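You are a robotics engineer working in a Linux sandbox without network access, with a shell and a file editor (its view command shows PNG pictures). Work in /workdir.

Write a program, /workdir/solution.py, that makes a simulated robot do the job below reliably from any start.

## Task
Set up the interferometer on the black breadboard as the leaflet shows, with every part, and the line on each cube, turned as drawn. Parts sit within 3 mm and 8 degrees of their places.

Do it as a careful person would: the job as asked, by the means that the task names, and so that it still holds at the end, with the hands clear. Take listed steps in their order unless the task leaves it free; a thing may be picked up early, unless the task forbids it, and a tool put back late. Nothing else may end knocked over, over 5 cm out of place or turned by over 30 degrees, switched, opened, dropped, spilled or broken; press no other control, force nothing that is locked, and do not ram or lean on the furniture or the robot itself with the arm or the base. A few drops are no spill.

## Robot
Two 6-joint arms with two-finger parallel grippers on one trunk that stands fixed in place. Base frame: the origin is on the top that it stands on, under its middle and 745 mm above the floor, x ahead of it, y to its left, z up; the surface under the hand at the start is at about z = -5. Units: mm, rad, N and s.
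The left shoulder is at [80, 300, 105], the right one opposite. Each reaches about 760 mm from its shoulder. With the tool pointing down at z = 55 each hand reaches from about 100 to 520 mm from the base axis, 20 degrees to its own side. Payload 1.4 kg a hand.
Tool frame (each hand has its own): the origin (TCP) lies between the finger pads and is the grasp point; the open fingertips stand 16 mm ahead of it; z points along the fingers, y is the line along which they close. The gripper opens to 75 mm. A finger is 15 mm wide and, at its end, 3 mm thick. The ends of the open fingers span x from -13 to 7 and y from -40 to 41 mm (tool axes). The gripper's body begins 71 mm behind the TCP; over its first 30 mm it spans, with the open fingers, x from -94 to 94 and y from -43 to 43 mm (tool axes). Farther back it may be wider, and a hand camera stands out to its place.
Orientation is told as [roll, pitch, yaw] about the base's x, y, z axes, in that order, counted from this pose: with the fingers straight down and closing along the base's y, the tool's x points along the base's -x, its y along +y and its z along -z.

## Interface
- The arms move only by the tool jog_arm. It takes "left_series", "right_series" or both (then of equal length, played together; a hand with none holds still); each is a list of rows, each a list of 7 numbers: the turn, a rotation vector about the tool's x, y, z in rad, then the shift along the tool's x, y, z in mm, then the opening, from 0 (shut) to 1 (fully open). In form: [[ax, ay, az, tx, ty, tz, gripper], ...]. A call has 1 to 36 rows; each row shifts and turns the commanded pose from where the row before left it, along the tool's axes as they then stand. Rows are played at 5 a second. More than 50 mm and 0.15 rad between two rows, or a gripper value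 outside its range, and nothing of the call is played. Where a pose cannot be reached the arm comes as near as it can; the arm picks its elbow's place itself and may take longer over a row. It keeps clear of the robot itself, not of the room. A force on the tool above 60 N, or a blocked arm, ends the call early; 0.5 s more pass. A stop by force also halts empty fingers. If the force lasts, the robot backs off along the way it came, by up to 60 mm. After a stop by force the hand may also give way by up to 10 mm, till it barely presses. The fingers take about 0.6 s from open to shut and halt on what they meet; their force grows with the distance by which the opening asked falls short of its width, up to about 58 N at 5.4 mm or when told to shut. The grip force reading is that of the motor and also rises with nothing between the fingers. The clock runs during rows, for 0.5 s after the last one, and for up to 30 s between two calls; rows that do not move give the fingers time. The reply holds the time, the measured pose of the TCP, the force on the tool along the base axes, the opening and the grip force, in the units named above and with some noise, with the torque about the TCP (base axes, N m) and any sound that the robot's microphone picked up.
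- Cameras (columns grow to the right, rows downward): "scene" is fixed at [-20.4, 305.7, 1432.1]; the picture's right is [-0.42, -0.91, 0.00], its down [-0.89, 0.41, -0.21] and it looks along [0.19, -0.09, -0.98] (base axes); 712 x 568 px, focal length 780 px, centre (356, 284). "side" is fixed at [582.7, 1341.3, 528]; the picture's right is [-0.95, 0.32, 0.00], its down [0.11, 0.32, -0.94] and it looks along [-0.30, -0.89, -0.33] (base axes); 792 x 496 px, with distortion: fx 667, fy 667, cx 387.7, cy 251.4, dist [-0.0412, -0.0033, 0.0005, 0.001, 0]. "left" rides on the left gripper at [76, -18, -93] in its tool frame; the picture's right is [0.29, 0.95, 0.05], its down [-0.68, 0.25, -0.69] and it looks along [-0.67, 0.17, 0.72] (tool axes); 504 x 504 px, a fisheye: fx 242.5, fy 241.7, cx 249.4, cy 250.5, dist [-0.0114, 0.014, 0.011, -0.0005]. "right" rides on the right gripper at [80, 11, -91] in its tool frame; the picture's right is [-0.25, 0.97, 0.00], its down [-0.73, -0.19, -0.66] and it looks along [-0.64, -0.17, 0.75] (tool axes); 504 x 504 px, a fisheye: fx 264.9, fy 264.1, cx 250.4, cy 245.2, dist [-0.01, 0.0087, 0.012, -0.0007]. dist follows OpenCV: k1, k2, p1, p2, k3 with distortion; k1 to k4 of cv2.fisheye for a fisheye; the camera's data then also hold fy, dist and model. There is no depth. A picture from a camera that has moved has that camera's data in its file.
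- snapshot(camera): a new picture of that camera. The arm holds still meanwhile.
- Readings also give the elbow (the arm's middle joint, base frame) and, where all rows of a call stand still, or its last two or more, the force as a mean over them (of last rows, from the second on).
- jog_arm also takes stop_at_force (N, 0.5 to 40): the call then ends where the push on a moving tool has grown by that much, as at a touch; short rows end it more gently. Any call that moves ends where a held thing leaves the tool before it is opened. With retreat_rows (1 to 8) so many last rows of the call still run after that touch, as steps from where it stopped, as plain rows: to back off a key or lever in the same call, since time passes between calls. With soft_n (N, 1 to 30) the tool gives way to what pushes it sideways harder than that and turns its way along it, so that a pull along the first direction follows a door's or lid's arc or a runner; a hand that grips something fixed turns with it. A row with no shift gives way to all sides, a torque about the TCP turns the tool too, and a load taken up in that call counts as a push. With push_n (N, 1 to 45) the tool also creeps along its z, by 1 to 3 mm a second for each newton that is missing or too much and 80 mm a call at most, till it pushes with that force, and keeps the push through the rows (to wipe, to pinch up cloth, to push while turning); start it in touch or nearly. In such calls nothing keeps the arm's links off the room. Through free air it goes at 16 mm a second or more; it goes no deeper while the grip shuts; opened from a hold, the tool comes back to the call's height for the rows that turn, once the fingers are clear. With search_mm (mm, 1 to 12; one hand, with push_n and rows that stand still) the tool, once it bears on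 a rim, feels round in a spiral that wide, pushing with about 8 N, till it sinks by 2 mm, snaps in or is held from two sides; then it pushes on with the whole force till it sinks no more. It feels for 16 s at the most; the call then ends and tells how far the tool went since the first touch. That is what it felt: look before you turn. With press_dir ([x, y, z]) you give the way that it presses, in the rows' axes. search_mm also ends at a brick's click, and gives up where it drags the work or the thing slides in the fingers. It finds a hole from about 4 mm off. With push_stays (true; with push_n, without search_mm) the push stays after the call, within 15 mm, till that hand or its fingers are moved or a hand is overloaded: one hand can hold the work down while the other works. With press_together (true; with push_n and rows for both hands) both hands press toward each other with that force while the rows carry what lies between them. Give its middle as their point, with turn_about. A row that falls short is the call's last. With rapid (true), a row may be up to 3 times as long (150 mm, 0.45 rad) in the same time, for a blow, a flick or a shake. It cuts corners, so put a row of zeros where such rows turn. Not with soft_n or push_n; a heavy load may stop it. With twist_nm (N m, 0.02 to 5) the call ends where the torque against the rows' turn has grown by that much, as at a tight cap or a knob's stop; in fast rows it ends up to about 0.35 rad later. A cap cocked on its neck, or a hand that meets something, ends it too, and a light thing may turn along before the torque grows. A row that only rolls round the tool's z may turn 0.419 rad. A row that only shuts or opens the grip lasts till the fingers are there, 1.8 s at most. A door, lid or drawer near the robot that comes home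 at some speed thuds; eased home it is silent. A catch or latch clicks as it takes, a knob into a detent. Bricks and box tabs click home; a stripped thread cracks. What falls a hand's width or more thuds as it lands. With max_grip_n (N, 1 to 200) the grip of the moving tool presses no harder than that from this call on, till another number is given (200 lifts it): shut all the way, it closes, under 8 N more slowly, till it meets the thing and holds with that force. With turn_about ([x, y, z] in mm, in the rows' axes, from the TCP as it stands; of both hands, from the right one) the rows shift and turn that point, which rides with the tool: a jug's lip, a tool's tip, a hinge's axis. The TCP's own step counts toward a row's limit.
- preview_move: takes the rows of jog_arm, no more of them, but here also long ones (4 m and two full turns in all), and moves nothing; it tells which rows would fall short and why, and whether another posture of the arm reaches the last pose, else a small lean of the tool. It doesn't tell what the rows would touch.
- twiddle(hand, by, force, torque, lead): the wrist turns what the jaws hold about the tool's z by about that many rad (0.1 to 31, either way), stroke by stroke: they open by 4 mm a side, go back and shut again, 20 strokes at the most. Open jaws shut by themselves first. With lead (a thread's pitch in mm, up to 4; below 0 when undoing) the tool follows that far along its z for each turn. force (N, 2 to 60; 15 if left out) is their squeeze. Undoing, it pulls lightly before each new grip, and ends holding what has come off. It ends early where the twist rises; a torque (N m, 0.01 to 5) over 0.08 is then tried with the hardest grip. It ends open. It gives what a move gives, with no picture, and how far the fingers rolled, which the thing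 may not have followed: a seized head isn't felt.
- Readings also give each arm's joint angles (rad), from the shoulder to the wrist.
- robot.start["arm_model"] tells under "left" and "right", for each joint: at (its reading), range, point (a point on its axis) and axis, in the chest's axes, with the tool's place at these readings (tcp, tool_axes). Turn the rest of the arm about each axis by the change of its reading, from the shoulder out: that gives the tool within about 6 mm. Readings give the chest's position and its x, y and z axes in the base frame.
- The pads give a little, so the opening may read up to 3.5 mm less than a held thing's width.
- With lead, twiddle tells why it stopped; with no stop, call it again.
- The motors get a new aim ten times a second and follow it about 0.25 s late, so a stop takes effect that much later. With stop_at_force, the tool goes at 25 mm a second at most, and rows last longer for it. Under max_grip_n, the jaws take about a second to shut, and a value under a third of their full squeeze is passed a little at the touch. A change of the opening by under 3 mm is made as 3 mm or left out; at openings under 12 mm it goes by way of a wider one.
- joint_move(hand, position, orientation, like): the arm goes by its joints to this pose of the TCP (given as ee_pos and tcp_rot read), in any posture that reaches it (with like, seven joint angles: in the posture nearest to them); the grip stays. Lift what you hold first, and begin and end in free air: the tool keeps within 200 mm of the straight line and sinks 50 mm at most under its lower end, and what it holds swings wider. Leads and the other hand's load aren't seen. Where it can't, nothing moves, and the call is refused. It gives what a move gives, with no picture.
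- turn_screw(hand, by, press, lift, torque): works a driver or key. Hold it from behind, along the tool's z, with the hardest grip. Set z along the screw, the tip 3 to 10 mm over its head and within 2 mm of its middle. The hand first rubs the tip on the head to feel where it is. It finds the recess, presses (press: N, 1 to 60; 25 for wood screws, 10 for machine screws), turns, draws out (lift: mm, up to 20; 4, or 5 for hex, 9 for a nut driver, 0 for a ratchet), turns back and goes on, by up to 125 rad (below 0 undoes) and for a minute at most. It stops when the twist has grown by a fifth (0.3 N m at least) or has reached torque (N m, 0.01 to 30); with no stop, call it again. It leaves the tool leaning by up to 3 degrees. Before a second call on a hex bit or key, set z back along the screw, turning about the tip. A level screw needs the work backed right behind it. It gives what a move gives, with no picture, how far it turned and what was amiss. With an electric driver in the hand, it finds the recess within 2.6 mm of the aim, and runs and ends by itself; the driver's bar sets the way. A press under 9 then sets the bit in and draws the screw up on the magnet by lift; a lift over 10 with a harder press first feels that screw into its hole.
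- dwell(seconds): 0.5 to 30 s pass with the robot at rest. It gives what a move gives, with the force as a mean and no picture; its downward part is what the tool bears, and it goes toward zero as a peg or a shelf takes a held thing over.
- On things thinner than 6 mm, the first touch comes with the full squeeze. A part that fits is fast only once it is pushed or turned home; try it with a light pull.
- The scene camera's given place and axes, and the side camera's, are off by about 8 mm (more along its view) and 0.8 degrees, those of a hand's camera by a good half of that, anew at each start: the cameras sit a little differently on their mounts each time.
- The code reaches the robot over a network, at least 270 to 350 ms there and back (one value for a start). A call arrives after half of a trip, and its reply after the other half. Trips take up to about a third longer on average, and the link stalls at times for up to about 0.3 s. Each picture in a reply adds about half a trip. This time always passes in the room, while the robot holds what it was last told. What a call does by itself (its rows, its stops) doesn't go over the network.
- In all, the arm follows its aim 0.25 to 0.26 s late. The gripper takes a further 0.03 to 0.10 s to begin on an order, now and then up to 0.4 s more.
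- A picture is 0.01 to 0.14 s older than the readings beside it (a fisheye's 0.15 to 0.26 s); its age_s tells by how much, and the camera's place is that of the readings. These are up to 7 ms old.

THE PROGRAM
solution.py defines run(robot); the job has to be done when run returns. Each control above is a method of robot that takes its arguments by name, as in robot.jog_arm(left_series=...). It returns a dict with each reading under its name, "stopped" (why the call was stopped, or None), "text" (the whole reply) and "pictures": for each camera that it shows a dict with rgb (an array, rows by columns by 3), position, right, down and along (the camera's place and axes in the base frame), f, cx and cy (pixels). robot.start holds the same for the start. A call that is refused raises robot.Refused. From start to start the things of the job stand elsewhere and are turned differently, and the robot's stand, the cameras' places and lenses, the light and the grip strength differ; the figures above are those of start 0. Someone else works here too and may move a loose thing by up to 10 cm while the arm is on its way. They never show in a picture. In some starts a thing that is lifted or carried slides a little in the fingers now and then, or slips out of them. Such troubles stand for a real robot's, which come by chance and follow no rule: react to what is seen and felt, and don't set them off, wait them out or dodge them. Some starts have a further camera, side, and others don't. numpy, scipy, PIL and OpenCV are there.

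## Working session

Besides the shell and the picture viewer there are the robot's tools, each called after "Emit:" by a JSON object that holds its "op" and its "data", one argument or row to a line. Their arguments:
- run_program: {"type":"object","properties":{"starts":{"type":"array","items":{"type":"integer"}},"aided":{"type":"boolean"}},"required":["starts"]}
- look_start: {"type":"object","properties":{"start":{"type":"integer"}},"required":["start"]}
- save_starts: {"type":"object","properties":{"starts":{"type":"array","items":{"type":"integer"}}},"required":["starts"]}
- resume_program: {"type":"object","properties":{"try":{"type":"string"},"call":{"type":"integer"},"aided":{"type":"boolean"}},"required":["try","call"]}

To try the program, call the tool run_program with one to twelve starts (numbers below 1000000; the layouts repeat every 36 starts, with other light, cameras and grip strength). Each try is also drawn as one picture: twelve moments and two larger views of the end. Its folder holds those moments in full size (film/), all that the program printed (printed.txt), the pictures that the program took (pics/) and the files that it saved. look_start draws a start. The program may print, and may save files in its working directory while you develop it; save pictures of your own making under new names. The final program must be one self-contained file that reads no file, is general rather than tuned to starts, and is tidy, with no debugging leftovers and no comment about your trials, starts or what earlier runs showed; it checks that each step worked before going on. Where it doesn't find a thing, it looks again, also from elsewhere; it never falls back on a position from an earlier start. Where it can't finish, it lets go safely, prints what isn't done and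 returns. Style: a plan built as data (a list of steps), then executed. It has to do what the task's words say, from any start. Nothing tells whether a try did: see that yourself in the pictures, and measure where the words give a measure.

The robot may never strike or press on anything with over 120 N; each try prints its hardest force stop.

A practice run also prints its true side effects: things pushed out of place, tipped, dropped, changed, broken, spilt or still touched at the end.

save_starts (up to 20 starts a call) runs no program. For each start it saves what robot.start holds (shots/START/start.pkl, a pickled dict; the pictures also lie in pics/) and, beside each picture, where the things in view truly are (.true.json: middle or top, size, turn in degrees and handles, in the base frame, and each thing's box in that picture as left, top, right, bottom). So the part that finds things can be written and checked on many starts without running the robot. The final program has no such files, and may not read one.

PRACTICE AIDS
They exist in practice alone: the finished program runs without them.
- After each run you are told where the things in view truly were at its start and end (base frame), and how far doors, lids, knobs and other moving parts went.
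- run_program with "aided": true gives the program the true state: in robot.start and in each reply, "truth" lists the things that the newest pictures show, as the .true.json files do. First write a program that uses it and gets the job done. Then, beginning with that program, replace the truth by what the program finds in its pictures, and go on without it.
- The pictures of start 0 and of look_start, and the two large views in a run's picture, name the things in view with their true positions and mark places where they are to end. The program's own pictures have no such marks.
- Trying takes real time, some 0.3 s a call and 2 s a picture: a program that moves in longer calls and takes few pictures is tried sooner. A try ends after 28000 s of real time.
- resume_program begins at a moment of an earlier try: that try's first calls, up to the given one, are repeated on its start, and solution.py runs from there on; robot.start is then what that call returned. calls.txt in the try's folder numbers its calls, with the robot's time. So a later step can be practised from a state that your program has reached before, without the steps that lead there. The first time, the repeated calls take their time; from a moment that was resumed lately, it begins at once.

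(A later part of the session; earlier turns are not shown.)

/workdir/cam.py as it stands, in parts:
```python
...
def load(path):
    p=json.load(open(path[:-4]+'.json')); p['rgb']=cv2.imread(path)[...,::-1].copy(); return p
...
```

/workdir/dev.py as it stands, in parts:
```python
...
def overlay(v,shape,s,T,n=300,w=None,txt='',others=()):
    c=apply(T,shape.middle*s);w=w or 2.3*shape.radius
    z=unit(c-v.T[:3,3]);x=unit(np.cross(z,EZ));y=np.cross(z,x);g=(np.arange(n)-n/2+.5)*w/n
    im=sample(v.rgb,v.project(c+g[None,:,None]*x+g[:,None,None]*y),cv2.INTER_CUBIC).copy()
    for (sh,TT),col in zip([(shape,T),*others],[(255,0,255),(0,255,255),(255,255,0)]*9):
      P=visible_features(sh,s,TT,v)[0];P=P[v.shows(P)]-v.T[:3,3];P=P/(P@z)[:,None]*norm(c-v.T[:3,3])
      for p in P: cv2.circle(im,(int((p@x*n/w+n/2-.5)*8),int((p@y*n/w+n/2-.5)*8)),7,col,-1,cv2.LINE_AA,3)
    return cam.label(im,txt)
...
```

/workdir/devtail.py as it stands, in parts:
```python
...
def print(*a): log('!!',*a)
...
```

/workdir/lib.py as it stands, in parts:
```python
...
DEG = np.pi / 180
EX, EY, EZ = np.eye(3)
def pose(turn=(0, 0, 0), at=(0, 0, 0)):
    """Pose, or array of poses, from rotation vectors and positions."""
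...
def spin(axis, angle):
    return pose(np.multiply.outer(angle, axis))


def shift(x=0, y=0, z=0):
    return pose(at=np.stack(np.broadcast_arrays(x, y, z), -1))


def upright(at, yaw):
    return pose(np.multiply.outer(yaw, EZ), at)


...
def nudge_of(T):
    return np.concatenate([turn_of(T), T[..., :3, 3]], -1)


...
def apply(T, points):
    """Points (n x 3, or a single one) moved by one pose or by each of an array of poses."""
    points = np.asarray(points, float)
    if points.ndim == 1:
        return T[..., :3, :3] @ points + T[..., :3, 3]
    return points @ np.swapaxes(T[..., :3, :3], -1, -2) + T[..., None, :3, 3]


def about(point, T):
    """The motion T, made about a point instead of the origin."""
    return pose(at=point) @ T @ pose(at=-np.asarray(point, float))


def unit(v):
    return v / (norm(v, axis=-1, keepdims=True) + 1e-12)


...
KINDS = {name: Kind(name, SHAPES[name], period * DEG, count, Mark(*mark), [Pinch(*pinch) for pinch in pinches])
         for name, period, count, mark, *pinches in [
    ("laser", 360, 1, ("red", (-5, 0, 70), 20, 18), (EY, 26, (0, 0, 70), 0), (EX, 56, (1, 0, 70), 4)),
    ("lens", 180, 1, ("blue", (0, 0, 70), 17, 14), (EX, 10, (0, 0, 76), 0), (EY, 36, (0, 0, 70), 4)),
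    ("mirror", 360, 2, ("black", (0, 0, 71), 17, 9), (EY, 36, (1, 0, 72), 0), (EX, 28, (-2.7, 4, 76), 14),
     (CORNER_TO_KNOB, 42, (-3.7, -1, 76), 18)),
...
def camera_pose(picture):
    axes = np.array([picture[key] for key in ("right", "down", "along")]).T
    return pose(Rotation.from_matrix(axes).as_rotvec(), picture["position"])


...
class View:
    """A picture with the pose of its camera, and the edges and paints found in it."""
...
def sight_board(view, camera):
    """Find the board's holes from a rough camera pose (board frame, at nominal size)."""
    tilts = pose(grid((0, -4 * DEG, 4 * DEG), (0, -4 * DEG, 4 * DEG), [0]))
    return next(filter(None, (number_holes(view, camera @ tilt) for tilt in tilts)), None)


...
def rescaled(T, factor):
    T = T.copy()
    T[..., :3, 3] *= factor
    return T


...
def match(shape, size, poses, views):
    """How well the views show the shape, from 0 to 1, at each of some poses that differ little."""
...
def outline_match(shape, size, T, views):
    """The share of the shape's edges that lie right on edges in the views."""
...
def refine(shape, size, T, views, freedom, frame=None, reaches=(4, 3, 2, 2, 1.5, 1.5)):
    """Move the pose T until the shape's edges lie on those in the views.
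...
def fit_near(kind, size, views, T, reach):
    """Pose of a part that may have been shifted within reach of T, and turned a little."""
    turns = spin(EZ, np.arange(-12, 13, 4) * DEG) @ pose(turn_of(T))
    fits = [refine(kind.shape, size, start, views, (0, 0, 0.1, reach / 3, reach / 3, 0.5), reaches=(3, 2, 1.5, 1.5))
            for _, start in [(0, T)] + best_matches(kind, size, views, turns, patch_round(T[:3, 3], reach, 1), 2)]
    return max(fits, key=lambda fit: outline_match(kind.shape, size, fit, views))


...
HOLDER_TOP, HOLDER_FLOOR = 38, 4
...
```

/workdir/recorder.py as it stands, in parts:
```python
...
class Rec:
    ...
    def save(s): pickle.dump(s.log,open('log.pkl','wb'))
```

View /tmp/m.png

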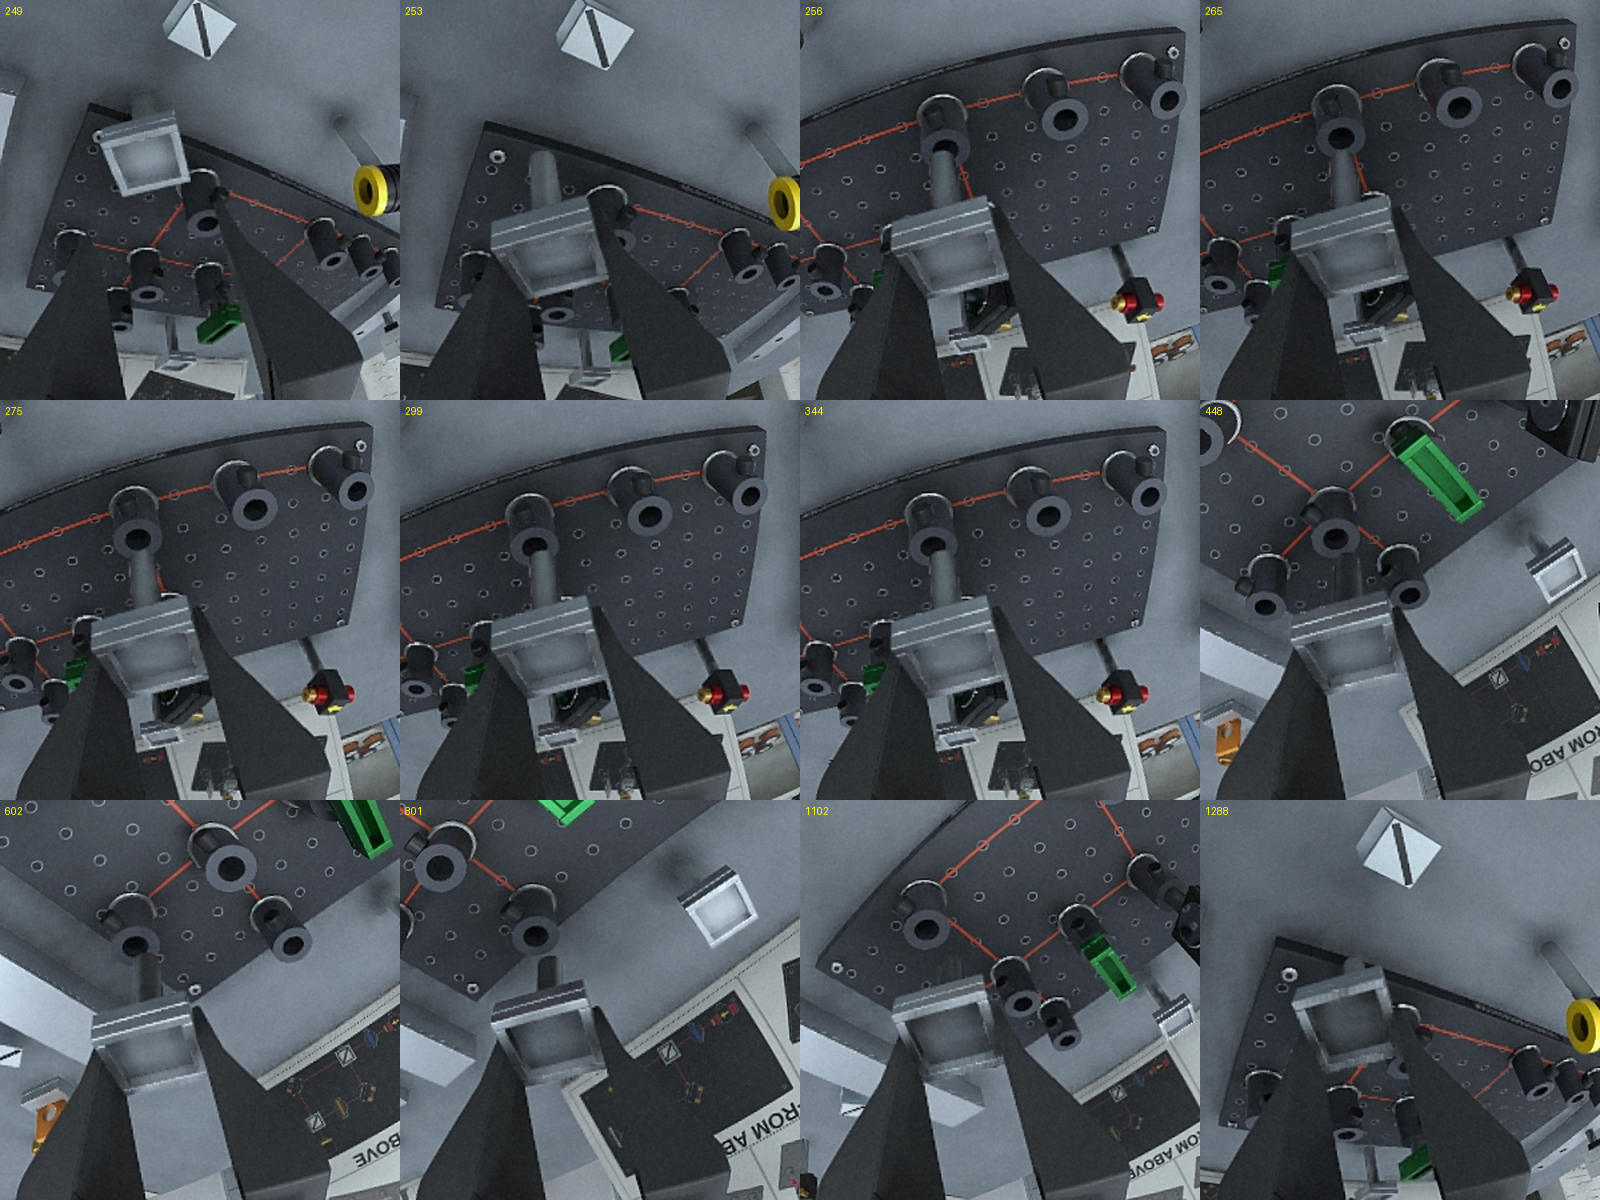

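```bash
cd /workdir && cat src/f_match.py; sed -n 1,75p src/d_camera.py; cat runs/052_start1748/pics/253_right.json; cat tr.py | head -40
```

```text
# ---------------------------------------------------------------- fitting shapes to pictures

def visible_features(shape, size, T, view, coarseness=0.03):
    """What the view sees of the shape at T: edge points, their normals in the picture, skin by paint."""
    eye = apply(inv(T), view.T[:3, 3]) / size
    mesh = coarseness * 1.5 ** np.round(np.log(norm(eye)) / np.log(1.5))
    points, along, skin = shape.seen_from(*mesh * np.round(eye / mesh))
    points = apply(T, points * size)
    step = unit(view.project(points + 0.5 * along @ T[:3, :3].T) - view.project(points))
    return points, np.c_[-step[:, 1], step[:, 0]], {paint: apply(T, p * size) for paint, p in skin.items()}


def doubled(normals):
    return np.stack([normals[..., 0] ** 2 - normals[..., 1] ** 2, 2 * normals[..., 0] * normals[..., 1]], -1)


def paint_shares(skin, view):
    """Each telling paint with its share of the verdict."""
    weights = {paint: len(points) ** 0.3 for paint, points in skin.items() if paint in view.paints}
    return [(paint, weight / sum(weights.values())) for paint, weight in weights.items()]


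def verdict(edge, paint):
    return np.maximum(edge + 0.15, 0) / 1.15 * (0.1 + 0.9 * paint ** 1.5)


def match(shape, size, poses, views):
    """How well the views show the shape, from 0 to 1, at each of some poses that differ little."""
    poses = poses.reshape(-1, 4, 4)
    middle = poses[norm(poses - poses.mean(0), axis=(1, 2)).argmin()]
    total, weight = np.zeros(len(poses)), np.zeros(len(poses))
    for view in views:
        points, normals, skin = visible_features(shape, size, middle, view, 0.12)
        if len(points) < 5:
            continue
        to_camera = np.float32(inv(view.T) @ poses @ inv(middle))

        def pixels(p):
            turned = np.float32(p) @ np.swapaxes(to_camera[:, :3, :3], 1, 2)
            return view.lens.project(turned + to_camera[:, None, :3, 3])

        at = pixels(points)
        shown = sample(view.valid, at).mean(1)
        edge = np.sum(sample(view.edges, at) * doubled(normals), 2).mean(1) / (shown + 0.02)
        paint, known = 0.01, 0.02
        for name, share in paint_shares(skin, view):
            at = pixels(skin[name])
            paint += share * sample(view.paints[name], at).mean(1) / 255
            known += share * sample(view.valid, at).mean(1)
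        total += shown * verdict(edge, paint / known)
        weight += shown
    return total / np.maximum(weight, 0.3)


def outline_match(shape, size, T, views):
    """The share of the shape's edges that lie right on edges in the views."""
    hits, count = 0, 5
    for view in views:
        points, normals, _ = visible_features(shape, size, T, view)
        found, weight = nearest_edges(view, points, normals, 2)
        hits += weight @ np.exp(-np.sum((found - view.project(points)) ** 2, 1))
        count += view.shows(points).sum()
    return hits / count


def nearest_edges(view, points, normals, reach):
    """Look along each normal for the picture's edge: its pixel, and a weight from 0 to 1."""
    steps = np.arange(-reach - 0.5, reach + 0.6, 0.5)
    start = view.project(points)
    line = start[:, None] + normals[:, None] * steps[:, None]
    across = doubled(normals)[:, None]
    strength = np.sqrt(np.maximum(np.sum(sample(view.tensor(), line, cv2.INTER_CUBIC)[..., :2] * across, 2), 0))
    clear = np.sum(sample(view.edges, line) * across, 2)[:, 1:-1]
    peak = (strength[:, 1:-1] >= strength[:, :-2]) & (strength[:, 1:-1] > strength[:, 2:])
    merit = peak * np.maximum(clear, 0) * strength[:, 1:-1] ** 0.3 * np.exp(-(steps[1:-1] / reach) ** 2)
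    rows, best = np.arange(len(points)), merit.argmax(1)
    fine = np.clip(peak_offset(*[strength[rows, best + k] for k in range(3)]), -0.5, 0.5)
    weight = (merit[rows, best] > 0) * ramp(clear[rows, best], 0.15, 0.8)
    return start + normals * (steps[best + 1] + 0.5 * fine)[:, None], weight


def refine(shape, size, T, views, freedom, frame=None, reaches=(4, 3, 2, 2, 1.5, 1.5)):
    """Move the pose T until the shape's edges lie on those in the views.

    freedom holds the expected error of T: turns about and shifts along the axes of frame.
    """
    frame = pose(at=T[:3, 3]) if frame is None else frame
    freedom, x = np.asarray(freedom, float), np.zeros(6)

    def moved(x):
        return frame @ nudge(x * freedom) @ inv(frame) @ T

    for reach in reaches:
        now = moved(x)
        trials = moved(x + np.vstack([np.zeros(6), 0.01 * np.eye(6)])) @ inv(now)
        A, b = np.eye(6), -x
        for view in views:
            points, normals, _ = visible_features(shape, size, now, view)
            if len(points) < 5:
                continue
            found, weight = nearest_edges(view, points, normals, reach)
            gaps = np.sum((view.project(apply(trials, points)) - found) * normals, 2)
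            J = (gaps[1:] - gaps[0]) / 0.01
            weight = weight / (1 + (gaps[0] / (0.4 * reach)) ** 2)
            A, b = A + (J * weight) @ J.T, b - J @ (weight * gaps[0])
        x = x + np.linalg.solve(A, b)
    return moved(x)


# ---------------------------------------------------------------- pictures

def camera_pose(picture):
    axes = np.array([picture[key] for key in ("right", "down", "along")]).T
    return pose(Rotation.from_matrix(axes).as_rotvec(), picture["position"])


def sample(image, pixels, mode=cv2.INTER_LINEAR, border=cv2.BORDER_CONSTANT):
    """Image values at an array of pixel positions; zero outside."""
    flat = pixels.reshape(-1, 2)
    width = min(max(len(flat), 1), 4096)
    padded = np.zeros((max(1, -(-len(flat) // width)) * width, 2), np.float32)
    padded[:len(flat)] = flat
    values = cv2.remap(image, padded.reshape(-1, width, 2), None, mode, borderMode=border)
    values = values.reshape(len(padded), -1)[:len(flat)]
    return values.reshape(pixels.shape[:-1] + image.shape[2:])


class Lens:
    """Maps points in a camera's own frame to pixels."""

    def __init__(self, picture):
        self.fisheye = picture.get("model") == "fisheye"
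        self.focal = np.array([picture["f"], picture.get("fy", picture["f"])], np.float32)
        self.centre = np.array([picture["cx"], picture["cy"]], np.float32)
        self.dist = [float(k) for k in picture.get("dist", np.zeros(5))]
        self.shape = picture["rgb"].shape[:2]

    def project(self, points):
        x, y, z = np.moveaxis(points, -1, 0)
        k = self.dist
        if self.fisheye:
            r = np.sqrt(x * x + y * y) + 1e-9
            t = np.arctan2(r, z)
            t2 = t * t
            gain = t * (1 + t2 * (k[0] + t2 * (k[1] + t2 * (k[2] + t2 * k[3])))) / r
        else:
            z = np.maximum(z, 1e-3)
            r2 = np.minimum((x * x + y * y) / (z * z), 1)
            gain = (1 + r2 * (k[0] + r2 * (k[1] + r2 * k[4]))) / z
        gain = np.where(z > 1, gain, 1e3)
        return np.stack([x * gain, y * gain], -1) * self.focal + self.centre


def ramp(x, zero, one):
    return np.clip((x - zero) / (one - zero), 0, 1)


class View:
    """A picture with the pose of its camera, and the edges and paints found in it."""

    TABLE = grid(range(120, 520, 20), range(-600, 800, 20), [0])

    def __init__(self, picture, T, covered=()):
        self.rgb = np.ascontiguousarray(picture["rgb"], np.uint8)
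        self.lens = Lens(picture)
        self.T = T
        self.valid = np.ones(self.lens.shape, np.uint8)
        if self.lens.fisheye:
            labels = cv2.connectedComponents(np.uint8(cv2.blur(self.rgb, (5, 5)).max(2) < 9))[1]
            rim = np.isin(labels, [n for n in labels[[0, 0, -1, -1], [0, -1, 0, -1]] if n])
            self.valid[ndimage.binary_dilation(rim, iterations=7)] = 0
        for corners in covered:
            pixels = self.lens.project(corners)
            cv2.fillConvexPoly(self.valid, cv2.convexHull(np.int32(pixels.clip(-3e3, 3e3).round())), 0)
        self.valid = cv2.erode(self.valid, np.ones((3, 3)), borderValue=0)
        self.table_pixels = self.project(self.TABLE[self.shows(self.TABLE)])

    def at(self, T):
        """The same picture with another pose for its camera."""
        view = copy.copy(self)
        view.T = T
        return view

    def project(self, points):
{"position": [130.5, -212.9, 177.2], "right": [-0.4808, 0.8725, 0.0869], "down": [0.5936, 0.251, 0.7646], "along": [0.6453, 0.4192, -0.6385], "f": 270.4, "cx": 242.1, "cy": 247.8, "fy": 269.5, "dist": [-0.0442, 0.0156, 0.0091, -0.0009], "model": "fisheye", "age_s": 0.196}from dev import *
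def load(run):
    L=pickle.load(open(f'runs/{run}/log.pkl','rb'));D=pickle.load(open(f'runs/{run}/dump.pkl','rb'))
    class R: start=L[0][2]
    arms={h:Arm(R,h) for h in D['errors']}
    tools={h:[] for h in arms}
    for h,a in arms.items(): a.model.set_errors(D['errors'][h])
    for n,k,r in L:
        for h,a in arms.items():
            if n=='jog_arm' and h+'_series' in k:
                m=a.read_motors(r);a.slack=np.clip(a.slack-(m-a.motors),-PLAY,PLAY);a.motors=m
            tools[h].append(a.tool)
    return L,D,arms,tools
def carries(run):
    lines=[l.split() for l in open(f'runs/{run}/log.txt')]
    out=[]
    for l in lines:
        if len(l)>1 and l[1]=='==':
            j=[i for i,w in enumerate(l) if w in('left','right')][0];cur=(' '.join(l[2:j]),l[j],float(l[j+3]))
        if len(l)>1 and l[1]=='closed': out.append((int(l[0]),*cur))
    return out
def mid(kind,size): s=KINDS[kind].shape;return size*(s.low+s.high)/2
def to_mine(L,D):
    """rigid motion from the true frame to mine"""
    A,B=[],[]
    for d in D['dump']:
        if d['f']!='fit_near' or d['kind'] in('mirror',): continue
        p=apply(d['fit'],mid(d['kind'],D['size']))
        c=[np.array(t['centre']) for t in L[d['views'][0][0]][2].get('truth',[]) if NAME.get(t['name'])==d['kind']]
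        if c:
            c=min(c,key=lambda c:norm(c-p))
            if norm(c-p)<15: A.append(c);B.append(p)
    A,B=np.array(A),np.array(B)
    from scipy.optimize import least_squares as ls
    r=ls(lambda x:(apply(nudge(x*[.01,.01,.01,1,1,1]),A)-B).ravel(),np.zeros(6),loss='cauchy')
    return nudge(r.x*[.01,.01,.01,1,1,1]),np.median(np.abs(r.fun.reshape(-1,3)),0)
```

```bash
cd /workdir && cat src/h_arm.py; grep -n "def drift" -A22 src/i_bench.py; cat recorder.py devtail.py
```

```text
# ---------------------------------------------------------------- arms

class Trouble(Exception):
    """Something didn't go as planned."""


class NoWay(Trouble):
    """A move was given up before it began."""


class Lost(Trouble):
    """A part is no longer where it was believed to be."""


def effort(poses):
    """For each step along a series of poses, the share of one row's limit that it takes."""
    steps = nudge_of(inv(poses[:-1]) @ poses[1:])
    return np.maximum(norm(steps[:, :3], axis=1) / 0.145, norm(steps[:, 3:], axis=1) / 48)


def between(knots, at):
    """Linear interpolation between the rows of knots, at fractional row numbers."""
    return np.stack([np.interp(at, np.arange(len(knots)), column) for column in np.transpose(knots)], -1)


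def eased(knots, pace=0.85):
    """A path through joint angles that starts and ends gently."""
    fine = between(knots, np.linspace(0, len(knots) - 1, 12 * len(knots) - 11))
    spent = np.r_[0, np.cumsum(effort(forward(fine)) + 1e-9)]
    count = int(spent[-1] / pace) + 3
    speed = np.minimum(np.minimum(np.arange(count), np.arange(count)[::-1]) + 1, 3)
    return between(fine, np.interp(np.cumsum(speed) / speed.sum() * spent[-1], spent, np.arange(len(fine))))


class Arm:
    """One arm: moves it along joint paths, allowing for friction, and takes its pictures."""

    def __init__(self, robot, hand):
        self.robot, self.hand = robot, hand
        self.side = 1 if hand == "left" else -1
        self.foot, self.other_arm = shift(60, 300 * self.side, 105), (60, -270 * self.side)
        mount = inv(self.read_pose(robot.start)) @ camera_pose(robot.start["pictures"][hand])
        self.model = ArmModel(self.foot[:3, 3], mount)
        self.rest = np.array([95 * self.side, -14, -10, 72, 0, 0]) * DEG
        self.command = self.motors = self.read_motors(robot.start)
        self.slack, self.lead = np.zeros(6), np.zeros(6)
        self.asked_opening = self.opening = robot.start[hand + "_opening"]
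        self.load = np.zeros((0, 3))
        self.first_view = self.view(robot.start["pictures"][hand])

    def read_pose(self, reply):
        turn = Rotation.from_euler("xyz", reply[self.hand + "_tcp_rot"]).as_rotvec()
        return pose(turn, reply[self.hand + "_ee_pos"]) @ POINT_DOWN

    def read_motors(self, reply):
        """The motor angles that best suit both the joint readings and the pose reading."""
        j = reply[self.hand + "_joint angles"]
        q = np.array([-self.side * j[0], j[1], j[3] - np.pi / 2, j[4],
                      self.side * (j[5] - np.pi / 2), -self.side * j[6]])
        trials = forward(q + 0.04 * DEG * np.vstack([np.zeros(6), np.eye(6)]))
        gaps = nudge_of(inv(self.read_pose(reply)) @ self.foot @ trials) / np.repeat([0.06 * DEG, 0.3], 3)
        J = gaps[1:] - gaps[0]
        return q - 0.04 * DEG * np.linalg.solve(J @ J.T + np.eye(6), J @ gaps[0])

    @property
    def angles(self):
        return self.motors + self.slack

    @property
    def tool(self):
        return self.model.tool(self.angles)

    def rows(self, commands):
        """The series that takes the commanded pose through these joint angles, at the asked opening."""
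        poses = forward(np.array([self.command, *commands]))
        grip = float(np.clip(self.asked_opening / FULL_OPENING, 0, 1))
        return {self.hand + "_series": [[*map(float, step), grip] for step in nudge_of(inv(poses[:-1]) @ poses[1:])]}

    def play(self, commands, **options):
        """Command these joint angles, one to a row; returns why the call ended early, if it did."""
        reply = self.robot.jog_arm(**self.rows(commands), **options)
        motors = self.read_motors(reply)
        self.slack = np.clip(self.slack - (motors - self.motors), -PLAY, PLAY)
        self.motors, self.opening = motors, reply[self.hand + "_opening"]
        ended = reply["stopped"] or ("out of reach" if "out of reach" in reply["text"] else None)
        self.command = motors if ended else commands[-1]
        return ended

    def can_follow(self, path):
        """Whether the robot finds this path clear of itself."""
        rows = self.rows(path[::-(len(path) // 36 + 1)][::-1])
        return "would fall short" not in self.robot.preview_move(**rows)["text"]

    def follow(self, path):
        """Go through these joint angles, with the command leading each moving joint by its friction."""
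        steps = np.diff([self.angles, *path], axis=0)
        limit = (DRAG + PLAY) * (np.abs(steps).sum(0) > LEAST_TURN)
        commands, self.lead = [self.command], self.command - self.angles
        for q, step in zip(path, steps):
            self.lead = np.clip(self.lead + 2 * limit * step / LEAST_TURN, -limit, limit)
            pieces = int(1.05 * effort(forward(np.array([commands[-1], q + self.lead])))[0]) + 1
            commands += list(np.linspace(commands[-1], q + self.lead, pieces + 1)[1:])
        commands = np.array(commands[1:] + commands[-1:])
        for chunk in np.array_split(commands, -(-len(commands) // 36)):
            ended = self.play(chunk)
            if ended:
                raise Trouble(f"the {self.hand} arm was stopped: {ended}")

    def trim(self, share):
        """In free air, what remains between command and reading is an offset to allow for."""
        self.command = self.command + share * (self.angles + self.lead - self.command)

    def glide(self, T, stride=5):
        """Move the tool straight to T, by so many mm a row."""
        self.follow(self.straight(self.tool, T, stride))

    def straight(self, start, end, stride):
        way = nudge_of(inv(start) @ end)
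        count = int(max(norm(way[3:]), 150 * norm(way[:3])) / stride) + 1
        path = self.model.angles(start @ nudge(np.outer(np.arange(1, count + 1) / count, way)))
        if joint_room(path).min() < min(joint_room(self.angles), 0) - 0.03:
            raise NoWay(f"the {self.hand} arm can't go straight there")
        return path

    def bringing(self, point, target):
        """The tool pose that brings a point of the tool to the target without turning the wrist sideways."""
        now, then = apply(inv(self.model.base), [apply(self.tool, point), target])
        swing = spin(EZ, np.arctan2(then[1], then[0]) - np.arctan2(now[1], now[0]))
        T = self.model.base @ swing @ inv(self.model.base) @ self.tool
        return pose(at=target - apply(T, point)) @ T

    def come_down(self, point, target, within):
        """Lower a point of the tool to the target, again and again until it arrives near enough or is blocked."""
        heights = [0]
        for attempt in range(9):
            T = self.bringing(point, target)
            above = shift(z=9) @ T
            self.follow([*self.straight(self.tool, above, 5), *self.straight(above, T, 2)])
            gap = apply(self.tool, point) - target
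            heights.append(gap[2])
            if min(heights[-2:]) > 6:
                return
            self.trim(0.7 if attempt < 2 else 0.45)
            if norm(gap / (within, within, 2.8)) < 1 + 0.1 * attempt:
                return

    def relax(self):
        """Stop pressing on whatever the tool touches."""
        self.play(np.linspace(self.command, self.motors, 4)[1:])

    def set_opening(self, opening, **options):
        self.asked_opening = min(opening, FULL_OPENING)
        self.play([self.command] * 3, **options)

    def risk(self, room, q, points=None):
        """The price of nearness to the room and the other arm; points in the tool frame stand for the hand."""
        if points is None:
            points = np.vstack([hand_points(max(self.opening, self.asked_opening), self.model.mount), self.load])
        points = np.concatenate([apply(self.model.tool(q), points), apply(self.model.base, forearm_points(q))], -2)
        return room.risk(points) + 12 * ramp(norm(points[..., :2] - self.other_arm, axis=-1).min(-1), 85, 50)

    def raised(self, q, height):
        """Joint angles with the tool higher up, leaning outward no more than that takes."""
        T = self.model.tool(q)
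        across = apply(spin(EZ, q[0]), EY)
        ways = self.model.angles(shift(z=height) @ about(T[:3, 3], spin(across, -np.arange(0, 50, 4) * DEG)) @ T)
        fit = joint_room(ways) > min(0.04, joint_room(q) - 1e-3)
        if fit.any():
            return ways[fit.argmax()]
        return q - np.eye(6)[1] * height / max(norm((T - self.foot)[:2, 3]), 300)

    def lifted(self, T, height):
        """A tool pose higher up: straight above, unless that is out of reach."""
        above = shift(z=height) @ T
        if joint_room(self.model.angles(above)) > -0.02:
            return above
        return self.model.tool(self.raised(self.model.angles(T), height))

    def rise(self, height):
        self.follow(eased(np.array([self.raised(self.angles, h) for h in np.linspace(0, height, 4)]), 0.2))

    def way_price(self, room, knots):
        """The price of a path for its length and its risks. It may lead out of a tight spot, but into none."""
        steps = effort(self.model.tool(knots))
        path = between(knots, np.concatenate([i + spaced(0, 1, 0.4 / (n + 0.1)) for i, n in enumerate(steps)]))
        tools = self.model.tool(path)
        low = apply(tools, np.vstack([16 * EZ, self.load]))[1:, :, 2].min(1) < room.table + PART_HEIGHT + 10
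        risk = self.risk(room, path) + Room.BLOCKED * (joint_room(path) < 0)
        risk[np.logical_and.accumulate(risk >= Room.BLOCKED)] /= 20
        return ((1 + 3 * risk[1:]) @ effort(tools) + 0.15 * low @ norm(np.diff(tools[:, :2, 3], axis=0), axis=1)
                + Room.BLOCKED * (risk.max() >= Room.BLOCKED))

    def ways(self, goal):
        """Families of paths to these joint angles, from the direct to the roundabout."""
        rises, falls = ([self.raised(q, height) for height in (0, 30, 60, 100, 140, 190)] for q in (self.angles, goal))
        for swing, bend in ((0.5, 0.5), (0.4, 1), (0.6, 0), (0, 1), (1, 0)):
            share = np.array([swing] + [bend] * 5)
            yield [rises[:up + 1] + [rises[up] + share * (falls[down] - rises[up])] + falls[down::-1]
                   for up, down in itertools.product(range(6), repeat=2)]
        for postures in self.viewpoints[:120, 1:].reshape(3, -1, 5):
            yield [rises[:4] + [np.r_[self.angles[0], q], np.r_[goal[0], q]] + falls[3::-1] for q in postures]

    def travel(self, room, goal, onward=()):
        """Go to the joint angles by the least risky way over the obstacles, if it can go onward from there."""
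        for ways in self.ways(goal):
            prices = [self.way_price(room, np.array(knots)) for knots in ways]
            path = eased(np.array(ways[np.argmin(prices)]))
            if min(prices) < Room.BLOCKED and self.can_follow([*path, *onward]):
                self.follow(path)
                self.trim(0.5)
                return
        raise NoWay(f"the {self.hand} arm has no clear way")

    @cached_property
    def viewpoints(self):
        """Many joint angles that hold the hand above the parts, looking down or ahead."""
        swing, radius, height, turn, lean, aside = np.random.default_rng(0).uniform(
            (-2.3, 80, 25, -1.7, -0.9, -0.5), (2.3, 560, 130, 1.7, 0.2, 0.5), (14000, 6)).T
        q = backward(spin(EZ, swing) @ shift(radius, 0, PART_HEIGHT + height - self.foot[2, 3])
                     @ spin(EY, lean) @ spin(EX, aside) @ spin(EZ, turn) @ POINT_DOWN)
        return q[(joint_room(q) > 0.05) & (self.side * q[:, 0] > -1.4)]

    def would_see(self, q, points):
        """For each of these joint angles: which points the camera would show, and where it would be."""
        cameras = np.float32(self.model.tool(q) @ self.model.mount)
        eyes = cameras[:, None, :3, 3]
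        pixels = self.first_view.lens.project((np.float32(points) - eyes) @ cameras[:, :3, :3])
        return sample(cv2.erode(self.first_view.valid, np.ones((49, 49))), pixels) > 0.9, eyes

    def view(self, picture, holding=False):
        """The picture with the hand masked out, unless it is of a part between the fingers."""
        hulls = [] if holding else hand_hulls(self.opening)
        return View(picture, self.tool @ self.model.mount, [apply(inv(self.model.mount), hull) for hull in hulls])

    def look(self, holding=False):
        return self.view(self.robot.snapshot(camera=self.hand)["pictures"][self.hand], holding)


75:    def drift(self, view):
76-        """The small motion from where the arm reckons its view to be to where the board's holes put it."""
77-        seen = sight_board_closely(view, self.on_board(view.T), 4)
78-        if not seen:
79-            return np.eye(4)
80-        return fuse(view.T, ARM_NOISE, self.board @ rescaled(seen.camera, self.size), seen.spread) @ inv(view.T)
81-
82-    def set_board(self, board, size):
83-        self.board, self.size = board, size
84-        self.table = board[2, 3] - BOARD_THICK * size
85-        self.backdrop = backdrop([self.overviews[0], self.overviews[-1]], board, size, self.table)
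86-        self.blind_room = Room(self.table, [np.maximum(heights, PART_HEIGHT + 10) for heights in self.backdrop])
87-
88-    def room(self, without=None):
89-        """The obstacles, less the one part that the hand is to touch."""
90-        things = [(HOLDER, self.board @ shift(x * self.size, y * self.size)) for x, y in HOLDERS]
91-        things += [(part.kind.shape, part.pose) for part in self.parts if part is not without]
92-        maps = [heights.copy() for heights in self.backdrop]
93-        if without:
94-            own = self.around(without, 32)
95-            if without.fallen:
96-                under = np.zeros(own.shape, np.float32)
97-                for outline in self.outlines(without):
import pickle
class Rec:
    def __init__(s,robot):
        s.r=robot;s.start=robot.start;s.Refused=robot.Refused;s.log=[('start',{},robot.start)]
    def __getattr__(s,n):
        def f(**k):
            r=getattr(s.r,n)(**k);s.log.append((n,k,r));return r
        return f
    def save(s): pickle.dump(s.log,open('log.pkl','wb'))


import time,traceback,sys,resource
np.set_printoptions(precision=2,suppress=True,linewidth=190)
def show(T): x=nudge_of(T);return np.r_[x[:3]/DEG,x[3:]]
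ROB=[None];DUMP=[];LOG=[];_print=print
SEARCH=[]
def log(*a):
    if a[0]=='search': b=a[1];SEARCH.append(dict(i=len(ROB[0].log)-1,views=[(v.index,v.T,v.covered) for v in b.views],over=[(v.index,v.T,()) for v in b.overviews],parts=[(p.kind.name,p.pose) for p in b.parts],cells=np.packbits(a[2]),arms=[x.hand for x in b.arms]));return
    def f(x):
        if isinstance(x,str): return x
        x=np.asarray(x,float)
        if x.shape==(4,4): x=show(x)
        return '['+' '.join(f'{v:.1f}' for v in x)+']' if x.size>1 else f'{x.item():.2f}'
    LOG.append(' '.join([str(len(ROB[0].log)-1),*map(f,a)]));open('log.txt','a').write(LOG[-1]+'\n')
def print(*a): log('!!',*a)
def pics_of(views):
    return [(v.index,v.T) for v in views]
_init=View.__init__
def _vi(s,*a): _init(s,*a);s.index=len(ROB[0].log)-1;s.covered=a[2] if len(a)>2 else ()
View.__init__=_vi
def dumping(name):
    old=globals()[name]
    def f(kind,size,views,*a):
        r=old(kind,size,views,*a);DUMP.append(dict(f=name,i=len(ROB[0].log)-1,kind=kind.name,size=size,views=[(v.index,v.T,v.covered) for v in (views if isinstance(views,list) else [views])],args=a,fit=r,board=JOB[0].bench.board,tools={x.hand:x.tool for x in JOB[0].bench.arms}));return r
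    globals()[name]=f
for _n in ('fit_held','fit_near','fit_tumbled'): dumping(_n)
JOB=[None];_ji=Job.__init__
def _j(s,r): JOB[0]=s;_ji(s,r)
Job.__init__=_j
_run=run
def run(robot):
    ROB[0]=robot=Rec(robot)
    try: _run(robot)
    except Exception: print(traceback.format_exc())
    b=JOB[0].bench
    pickle.dump(dict(dump=DUMP,search=SEARCH,board=b.board,size=b.size,scene=b.scene_pose,errors={a.hand:a.model.errors for a in b.arms},parts=[(p.kind.name,p.pose) for p in b.parts]),open('dump.pkl','wb'))
    log('cpu',time.process_time(),'MB',resource.getrusage(0).ru_maxrss/1e3)
    robot.save();_print(LOG[-2][:200],LOG[-1])
```

```bash
cd /workdir && grep -n "^def \|^class \|^[A-Z_, ]* = " src/e_board.py; grep -n "def sight_board" -A34 src/e_board.py | cut -d- -f2- | head -90; cat dev.py | head -60
```

```text
4:PITCH, LAST_HOLE, BOARD_HALF, BOARD_THICK = 25, (7, 3), (187.5, 100), 12
5:BEAM_LINES = [((-150, -75), (100, -75)), ((-25, -75), (-25, 12.5)),
7:BEAM = np.vstack([np.linspace(a, b, int(norm(np.subtract(a, b)) / 3)) for a, b in BEAM_LINES])
9:RING_NOISE = 0.25
15:def on_plane(xy):
19:def warp(H, points):
23:def redness(image):
30:class BoardImage:
33:    STEP = 0.7
34:    CORNER = np.array([-260.0, -170.0])
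35:    POINTS = on_plane(np.stack(np.meshgrid(np.arange(-260, 260, STEP),
54:def peak_offset(before, peak, after):
58:def grow_lattice(rings, strength):
74:            H = cv2.findHomography(rings[ok], cells[ok].round())[0] if ok.sum() >= 12 else None
77:                H = np.vstack([affine[0].T, EZ])
84:def sight_board(view, camera):
90:def number_holes(view, camera):
108:def sight_board_closely(view, camera, within=2.0):
121:    J = (moved[1:] - moved[0]).reshape(6, -1) / 1e-4 / RING_NOISE
125:def resect(lens, camera, points, pixels):
133:def find_board(view):
149:def rescaled(T, factor):
150:    T = T.copy()
155:def whiten(covariance):
159:def calibrate(models, sightings, board, size):
186:def fuse(prior, prior_spread, seen, seen_spread):
84:def sight_board(view, camera):
    """Find the board's holes from a rough camera pose (board frame, at nominal size)."""
    tilts = pose(grid((0, -4 * DEG, 4 * DEG), (0, -4 * DEG, 4 * DEG), [0]))
    return next(filter(None, (number_holes(view, camera @ tilt) for tilt in tilts)), None)


def number_holes(view, camera):
    """The same, from a pose that is good to a few degrees; the red lines tell which hole is which."""
    image = BoardImage(view, camera)
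    ok, H = grow_lattice(image.rings, image.strength)
    if ok.sum() < 14:
        return None
    rings, red = image.rings[ok], redness(image.rgb)
    cells = warp(H, rings).round()
    offsets = grid(range(-3, 4), range(-3, 4)) + np.median(rings / PITCH - cells, 0).round()
    votes = np.array([
        np.sum(sample(red, (warp(inv(H), BEAM / PITCH - o) - image.CORNER) / image.STEP) > 0.04)
        - 3 * np.any(np.abs(cells + o) > LAST_HOLE, 1).sum() for o in offsets])
    if np.sort(votes)[-2] > votes.max() - 6:
        return None
    holes = on_plane((cells + offsets[votes.argmax()]) * PITCH)
    return sight_board_closely(view, resect(view.lens, camera, holes, image.pixels(on_plane(rings))))


108:def sight_board_closely(view, camera, within=2.0):
    """The same, from a camera pose that is already good to a few mm."""
    image = BoardImage(view, camera)
    cells = (image.rings / PITCH).round()
    ok = (norm(image.rings - cells * PITCH, axis=1) < within) & np.all(np.abs(cells) <= LAST_HOLE, 1)
    if ok.sum() < 10:
        return None
    holes, pixels = on_plane(cells[ok] * PITCH), image.pixels(on_plane(image.rings[ok]))
    camera = resect(view.lens, camera, holes, pixels)
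    ok = norm(view.lens.project(apply(inv(camera), holes)) - pixels, axis=1) < 0.7
    if ok.sum() < max(10, len(ok) / 2):
        return None
    moved = view.lens.project(apply(inv(camera @ nudge(np.vstack([np.zeros(6), 1e-4 * np.eye(6)]))), holes[ok]))
    J = (moved[1:] - moved[0]).reshape(6, -1) / 1e-4 / RING_NOISE
    return BoardSighting(camera, ok.sum(), inv(J @ J.T + 1e-6 * np.eye(6)))


def resect(lens, camera, points, pixels):
    def error(x):
        return (lens.project(apply(inv(camera @ nudge(x)), points)) - pixels).ravel()

    x = least_squares(error, np.zeros(6), loss="soft_l1", f_scale=0.3, x_scale=[0.01] * 3 + [2] * 3).x
    return camera @ nudge(x)


def find_board(view):
    """Rough poses of the board in an overhead view, from its red beam lines; best first."""
    step, corner, height = 2.0, np.array([-50.0, -800.0]), 8.0
    xy = np.stack(np.meshgrid(np.arange(400), np.arange(850)), -1) * step + corner
    image = sample(view.rgb, view.project(on_plane(xy) + EZ * height))
    lines = cv2.GaussianBlur(np.clip(redness(image), -0.02, 0.06), (0, 0), 1.5)
    found = []
    for yaw, size in grid(np.arange(0, 360, 3) * DEG, (0.93, 0.98, 1.03, 1.08)):
        template = np.zeros((191, 191), np.float32)
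        u, v = (apply(spin(EZ, yaw), on_plane(BEAM))[:, :2] * size / step + 95).round().astype(int).T
from lib import *
import cam,tab,pickle,time
np.set_printoptions(precision=2,suppress=True,linewidth=190)
def rpose(r,h): return pose(Rotation.from_euler('xyz',r[h+'_tcp_rot']).as_rotvec(),r[h+'_ee_pos'])@POINT_DOWN
FOOT={'left':[60,300,105],'right':[60,-300,105]}
def mk(run):
    st=pickle.load(open(f'runs/{run}/log.pkl','rb'))[0][2]
    return {h:ArmModel(FOOT[h],inv(rpose(st,h))@camera_pose(st['pictures'][h])) for h in FOOT}
def picq(M,p): return backward(inv(pose(at=FOOT[p['name']]))@camera_pose(p)@inv(M[p['name']].given_mount))
NAME={'diode laser':'laser','expander lens':'lens','steering mirror':'mirror','beam trap':'trap','cube platform':'platform','phase plate holder':'plate holder','fringe screen':'screen','beam splitter cube':'cube','phase plate':'plate'}
def wviews(st):
    V,B,s,E,MT=pickle.load(open(f'w{st}.pkl','rb'))
    return [View(p,T,[apply(inv(MT[p['name']]),h) for h in hand_hulls(75)] if p['name']!='scene' else ()) for p,T in V],B,s
def overlay(v,shape,s,T,n=300,w=None,txt='',others=()):
    c=apply(T,shape.middle*s);w=w or 2.3*shape.radius
    z=unit(c-v.T[:3,3]);x=unit(np.cross(z,EZ));y=np.cross(z,x);g=(np.arange(n)-n/2+.5)*w/n
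    im=sample(v.rgb,v.project(c+g[None,:,None]*x+g[:,None,None]*y),cv2.INTER_CUBIC).copy()
    for (sh,TT),col in zip([(shape,T),*others],[(255,0,255),(0,255,255),(255,255,0)]*9):
      P=visible_features(sh,s,TT,v)[0];P=P[v.shows(P)]-v.T[:3,3];P=P/(P@z)[:,None]*norm(c-v.T[:3,3])
      for p in P: cv2.circle(im,(int((p@x*n/w+n/2-.5)*8),int((p@y*n/w+n/2-.5)*8)),7,col,-1,cv2.LINE_AA,3)
    return cam.label(im,txt)
class Still:
    Refused=Exception
    def __init__(s,st): s.start=pickle.load(open(f'shots/{st}/start.pkl','rb'))
    def snapshot(s,camera): return s.start
class Replay:
    class Refused(Exception): pass
    def __init__(s,run):
        s.log=pickle.load(open(f'/workdir/runs/{run}/log.pkl','rb'));s.start=s.log[0][2];s.i=0
    def __getattr__(s,n):
        if n.startswith('__'): raise AttributeError(n)
        def f(**k):
            s.i+=1;m,kk,r=s.log[s.i];assert m==n,(s.i,m,n);return r
        return f
class Fake:
    """kinematic stand-in: no friction, pictures of the start"""
    Refused=Exception
    def __init__(s,st):
        s.start=pickle.load(open(f'shots/{st}/start.pkl','rb'));s.T={h:rpose(s.start,h) for h in FOOT};s.n=0;s.rows=0
    def snapshot(s,camera): return s.start
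    def jog_arm(s,**k):
        r={'stopped':None,'text':''};s.n+=1
        for h in FOOT:
            for row in k.get(h+'_series',[]):
                assert norm(row[:3])<=.15 and norm(row[3:6])<=50;s.T[h]=s.T[h]@nudge(np.array(row[:6]));r[h+'_opening']=row[6]*75.5;s.rows+=1
            T=s.T[h];q=backward(inv(pose(at=FOOT[h]))@T);g=1 if h=='left' else -1
            r[h+'_ee_pos']=T[:3,3];r[h+'_tcp_rot']=Rotation.from_matrix((T@POINT_DOWN)[:3,:3]).as_euler('xyz');r[h+'_joint angles']=[-g*q[0],q[1],0,q[2]+np.pi/2,q[3],g*q[4]+np.pi/2,-g*q[5]]
        return r
```

```bash
cd /workdir && cat > t103.py <<'EOF'
from dev import *
import json,glob
from PIL import Image
def pic(n,run='052_start1748',c='right'):
    d=json.load(open(f'runs/{run}/pics/{n:03d}_{c}.json'));d['rgb']=np.array(Image.open(f'runs/{run}/pics/{n:03d}_{c}.png').convert('RGB'));return d
s=0.989;yaw=-89*DEG
B=upright([249,17,47-31.6*s],yaw)@shift(25*s,75*s)
k=KINDS['platform'];ims=[]
def view(n):
    p=pic(n);v=View(p,camera_pose(p))
    seen=sight_board(v,rescaled(inv(B)@v.T,1/s))
    if not seen: print(n,'no board');return None
    return View(p,B@rescaled(seen.camera,s))
v=view(249)
P=upright([216,-165,B[2,3]-12*s],41*DEG)
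if v:
    F=refine(k.shape,s,fit_near(k,s,[v],P,6),[v],(.05,.05,.05,2,2,.1));print(249,nudge_of(F)/[DEG,DEG,DEG,1,1,1],outline_match(k.shape,s,F,[v]),'on board',(inv(B)@F)[:3,3]/s);ims.append(overlay(v,k.shape,s,F,400,txt='249'))
C=None
for n in (256,253,265,275,283,299,344,400):
    v=view(n)
    if not v: continue
    T0=B@shift(-25*s,-75*s,HOLDER_TOP*s+14) if C is None else v.T@C
    c=apply(T0,[0,0,57*s])
    away=unit((c-v.T[:3,3])*(1,1,0));ac=np.cross(EZ,away)
    starts=np.array([pose(at=a*away+b*ac+z*EZ)@about(c,spin(ac,p*DEG))@T0 for a in np.arange(-8,9,2) for b in (-4,-2,0,2,4) for z in np.arange(-8,9,2) for p in range(-20,21,4)])
    fits=[refine(k.shape,s,x,[v],(.03,.03,.03,2,2,2),pose(at=c),(3,2,1.5,1.5)) for x in starts[np.argsort(-match(k.shape,s,starts,[v]))[:25]]]
    sc=[outline_match(k.shape,s,F,[v]) for F in fits]
    for i in np.argsort(sc)[::-1][:2]:
        F=fits[i];G=inv(B)@F
        print(n,'score %.2f'%sc[i],'top leans away %.1f side %.1f'%(np.arcsin(F[:3,2]@away)/DEG,np.arcsin(F[:3,2]@ac)/DEG),'foot off',np.array([away,ac,EZ])@(F[:3,3]-apply(B,[-25*s,-75*s,HOLDER_TOP*s])),'head in cam',apply(inv(v.T)@F,[0,0,57*s]))
    F=fits[np.argmax(sc)];C=inv(v.T)@F if C is None else C
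    ims.append(overlay(v,k.shape,s,F,400,txt=str(n)))
while len(ims)%4: ims.append(0*ims[0])
Image.fromarray(np.vstack([np.hstack(ims[i:i+4]) for i in range(0,len(ims),4)])).save('/tmp/m.png')
EOF
python3 t103.py
```

```text
249 [  -0.29   -0.16   40.42  215.1  -165.16    3.9 ] 0.6705483500107932 on board [ 158.56 -112.49  -11.98]
256 score 0.62 top leans away -0.7 side 1.0 foot off [-0.92 -2.29  9.43] head in cam [ -8.64   5.08 129.77]
256 score 0.61 top leans away -0.7 side 1.3 foot off [-1.19 -2.67  9.54] head in cam [ -8.67   5.02 129.54]
253 score 0.68 top leans away -1.5 side 2.0 foot off [-107.42 -149.48   -9.45] head in cam [ -8.57   5.11 129.51]
253 score 0.68 top leans away -1.5 side 1.9 foot off [-107.61 -149.45   -9.29] head in cam [ -8.56   5.14 129.3 ]
265 score 0.56 top leans away -0.4 side -0.2 foot off [ 2.79 -1.64 14.1 ] head in cam [ -8.66   5.07 129.41]
265 score 0.56 top leans away -0.4 side -0.2 foot off [ 3.04 -1.7  13.79] head in cam [ -8.7    5.02 129.82]
275 score 0.58 top leans away -2.7 side 0.3 foot off [ 4.54 -0.11 15.39] head in cam [ -8.64   5.29 130.46]
275 score 0.57 top leans away -2.6 side 0.2 foot off [ 4.18 -0.12 15.6 ] head in cam [ -8.64   5.29 130.13]
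283 score 0.60 top leans away -1.1 side -0.9 foot off [-0.16  1.73 14.79] head in cam [ -8.67   5.08 129.82]
283 score 0.60 top leans away -1.1 side -0.9 foot off [-0.3   1.75 14.89] head in cam [ -8.68   5.04 129.63]
299 score 0.61 top leans away 5.8 side 0.2 foot off [-10.42   0.38  14.99] head in cam [ -9.01   4.05 129.28]
299 score 0.60 top leans away -1.3 side -1.1 foot off [-2.19  1.87 15.08] head in cam [ -8.69   5.05 129.99]
344 score 0.61 top leans away -1.5 side -1.1 foot off [-2.48  3.04 15.93] head in cam [ -8.68   5.05 129.6 ]
344 score 0.61 top leans away -1.5 side -1.1 foot off [-2.64  3.07 16.13] head in cam [ -8.67   5.07 129.32]
400 score 0.54 top leans away -4.6 side -2.8 foot off [ 3.39  6.47 16.76] head in cam [ -9.06   3.29 130.88]
400 score 0.54 top leans away -4.6 side -3.1 foot off [ 3.06  6.75 17.06] head in cam [ -9.04   3.31 130.47]
```

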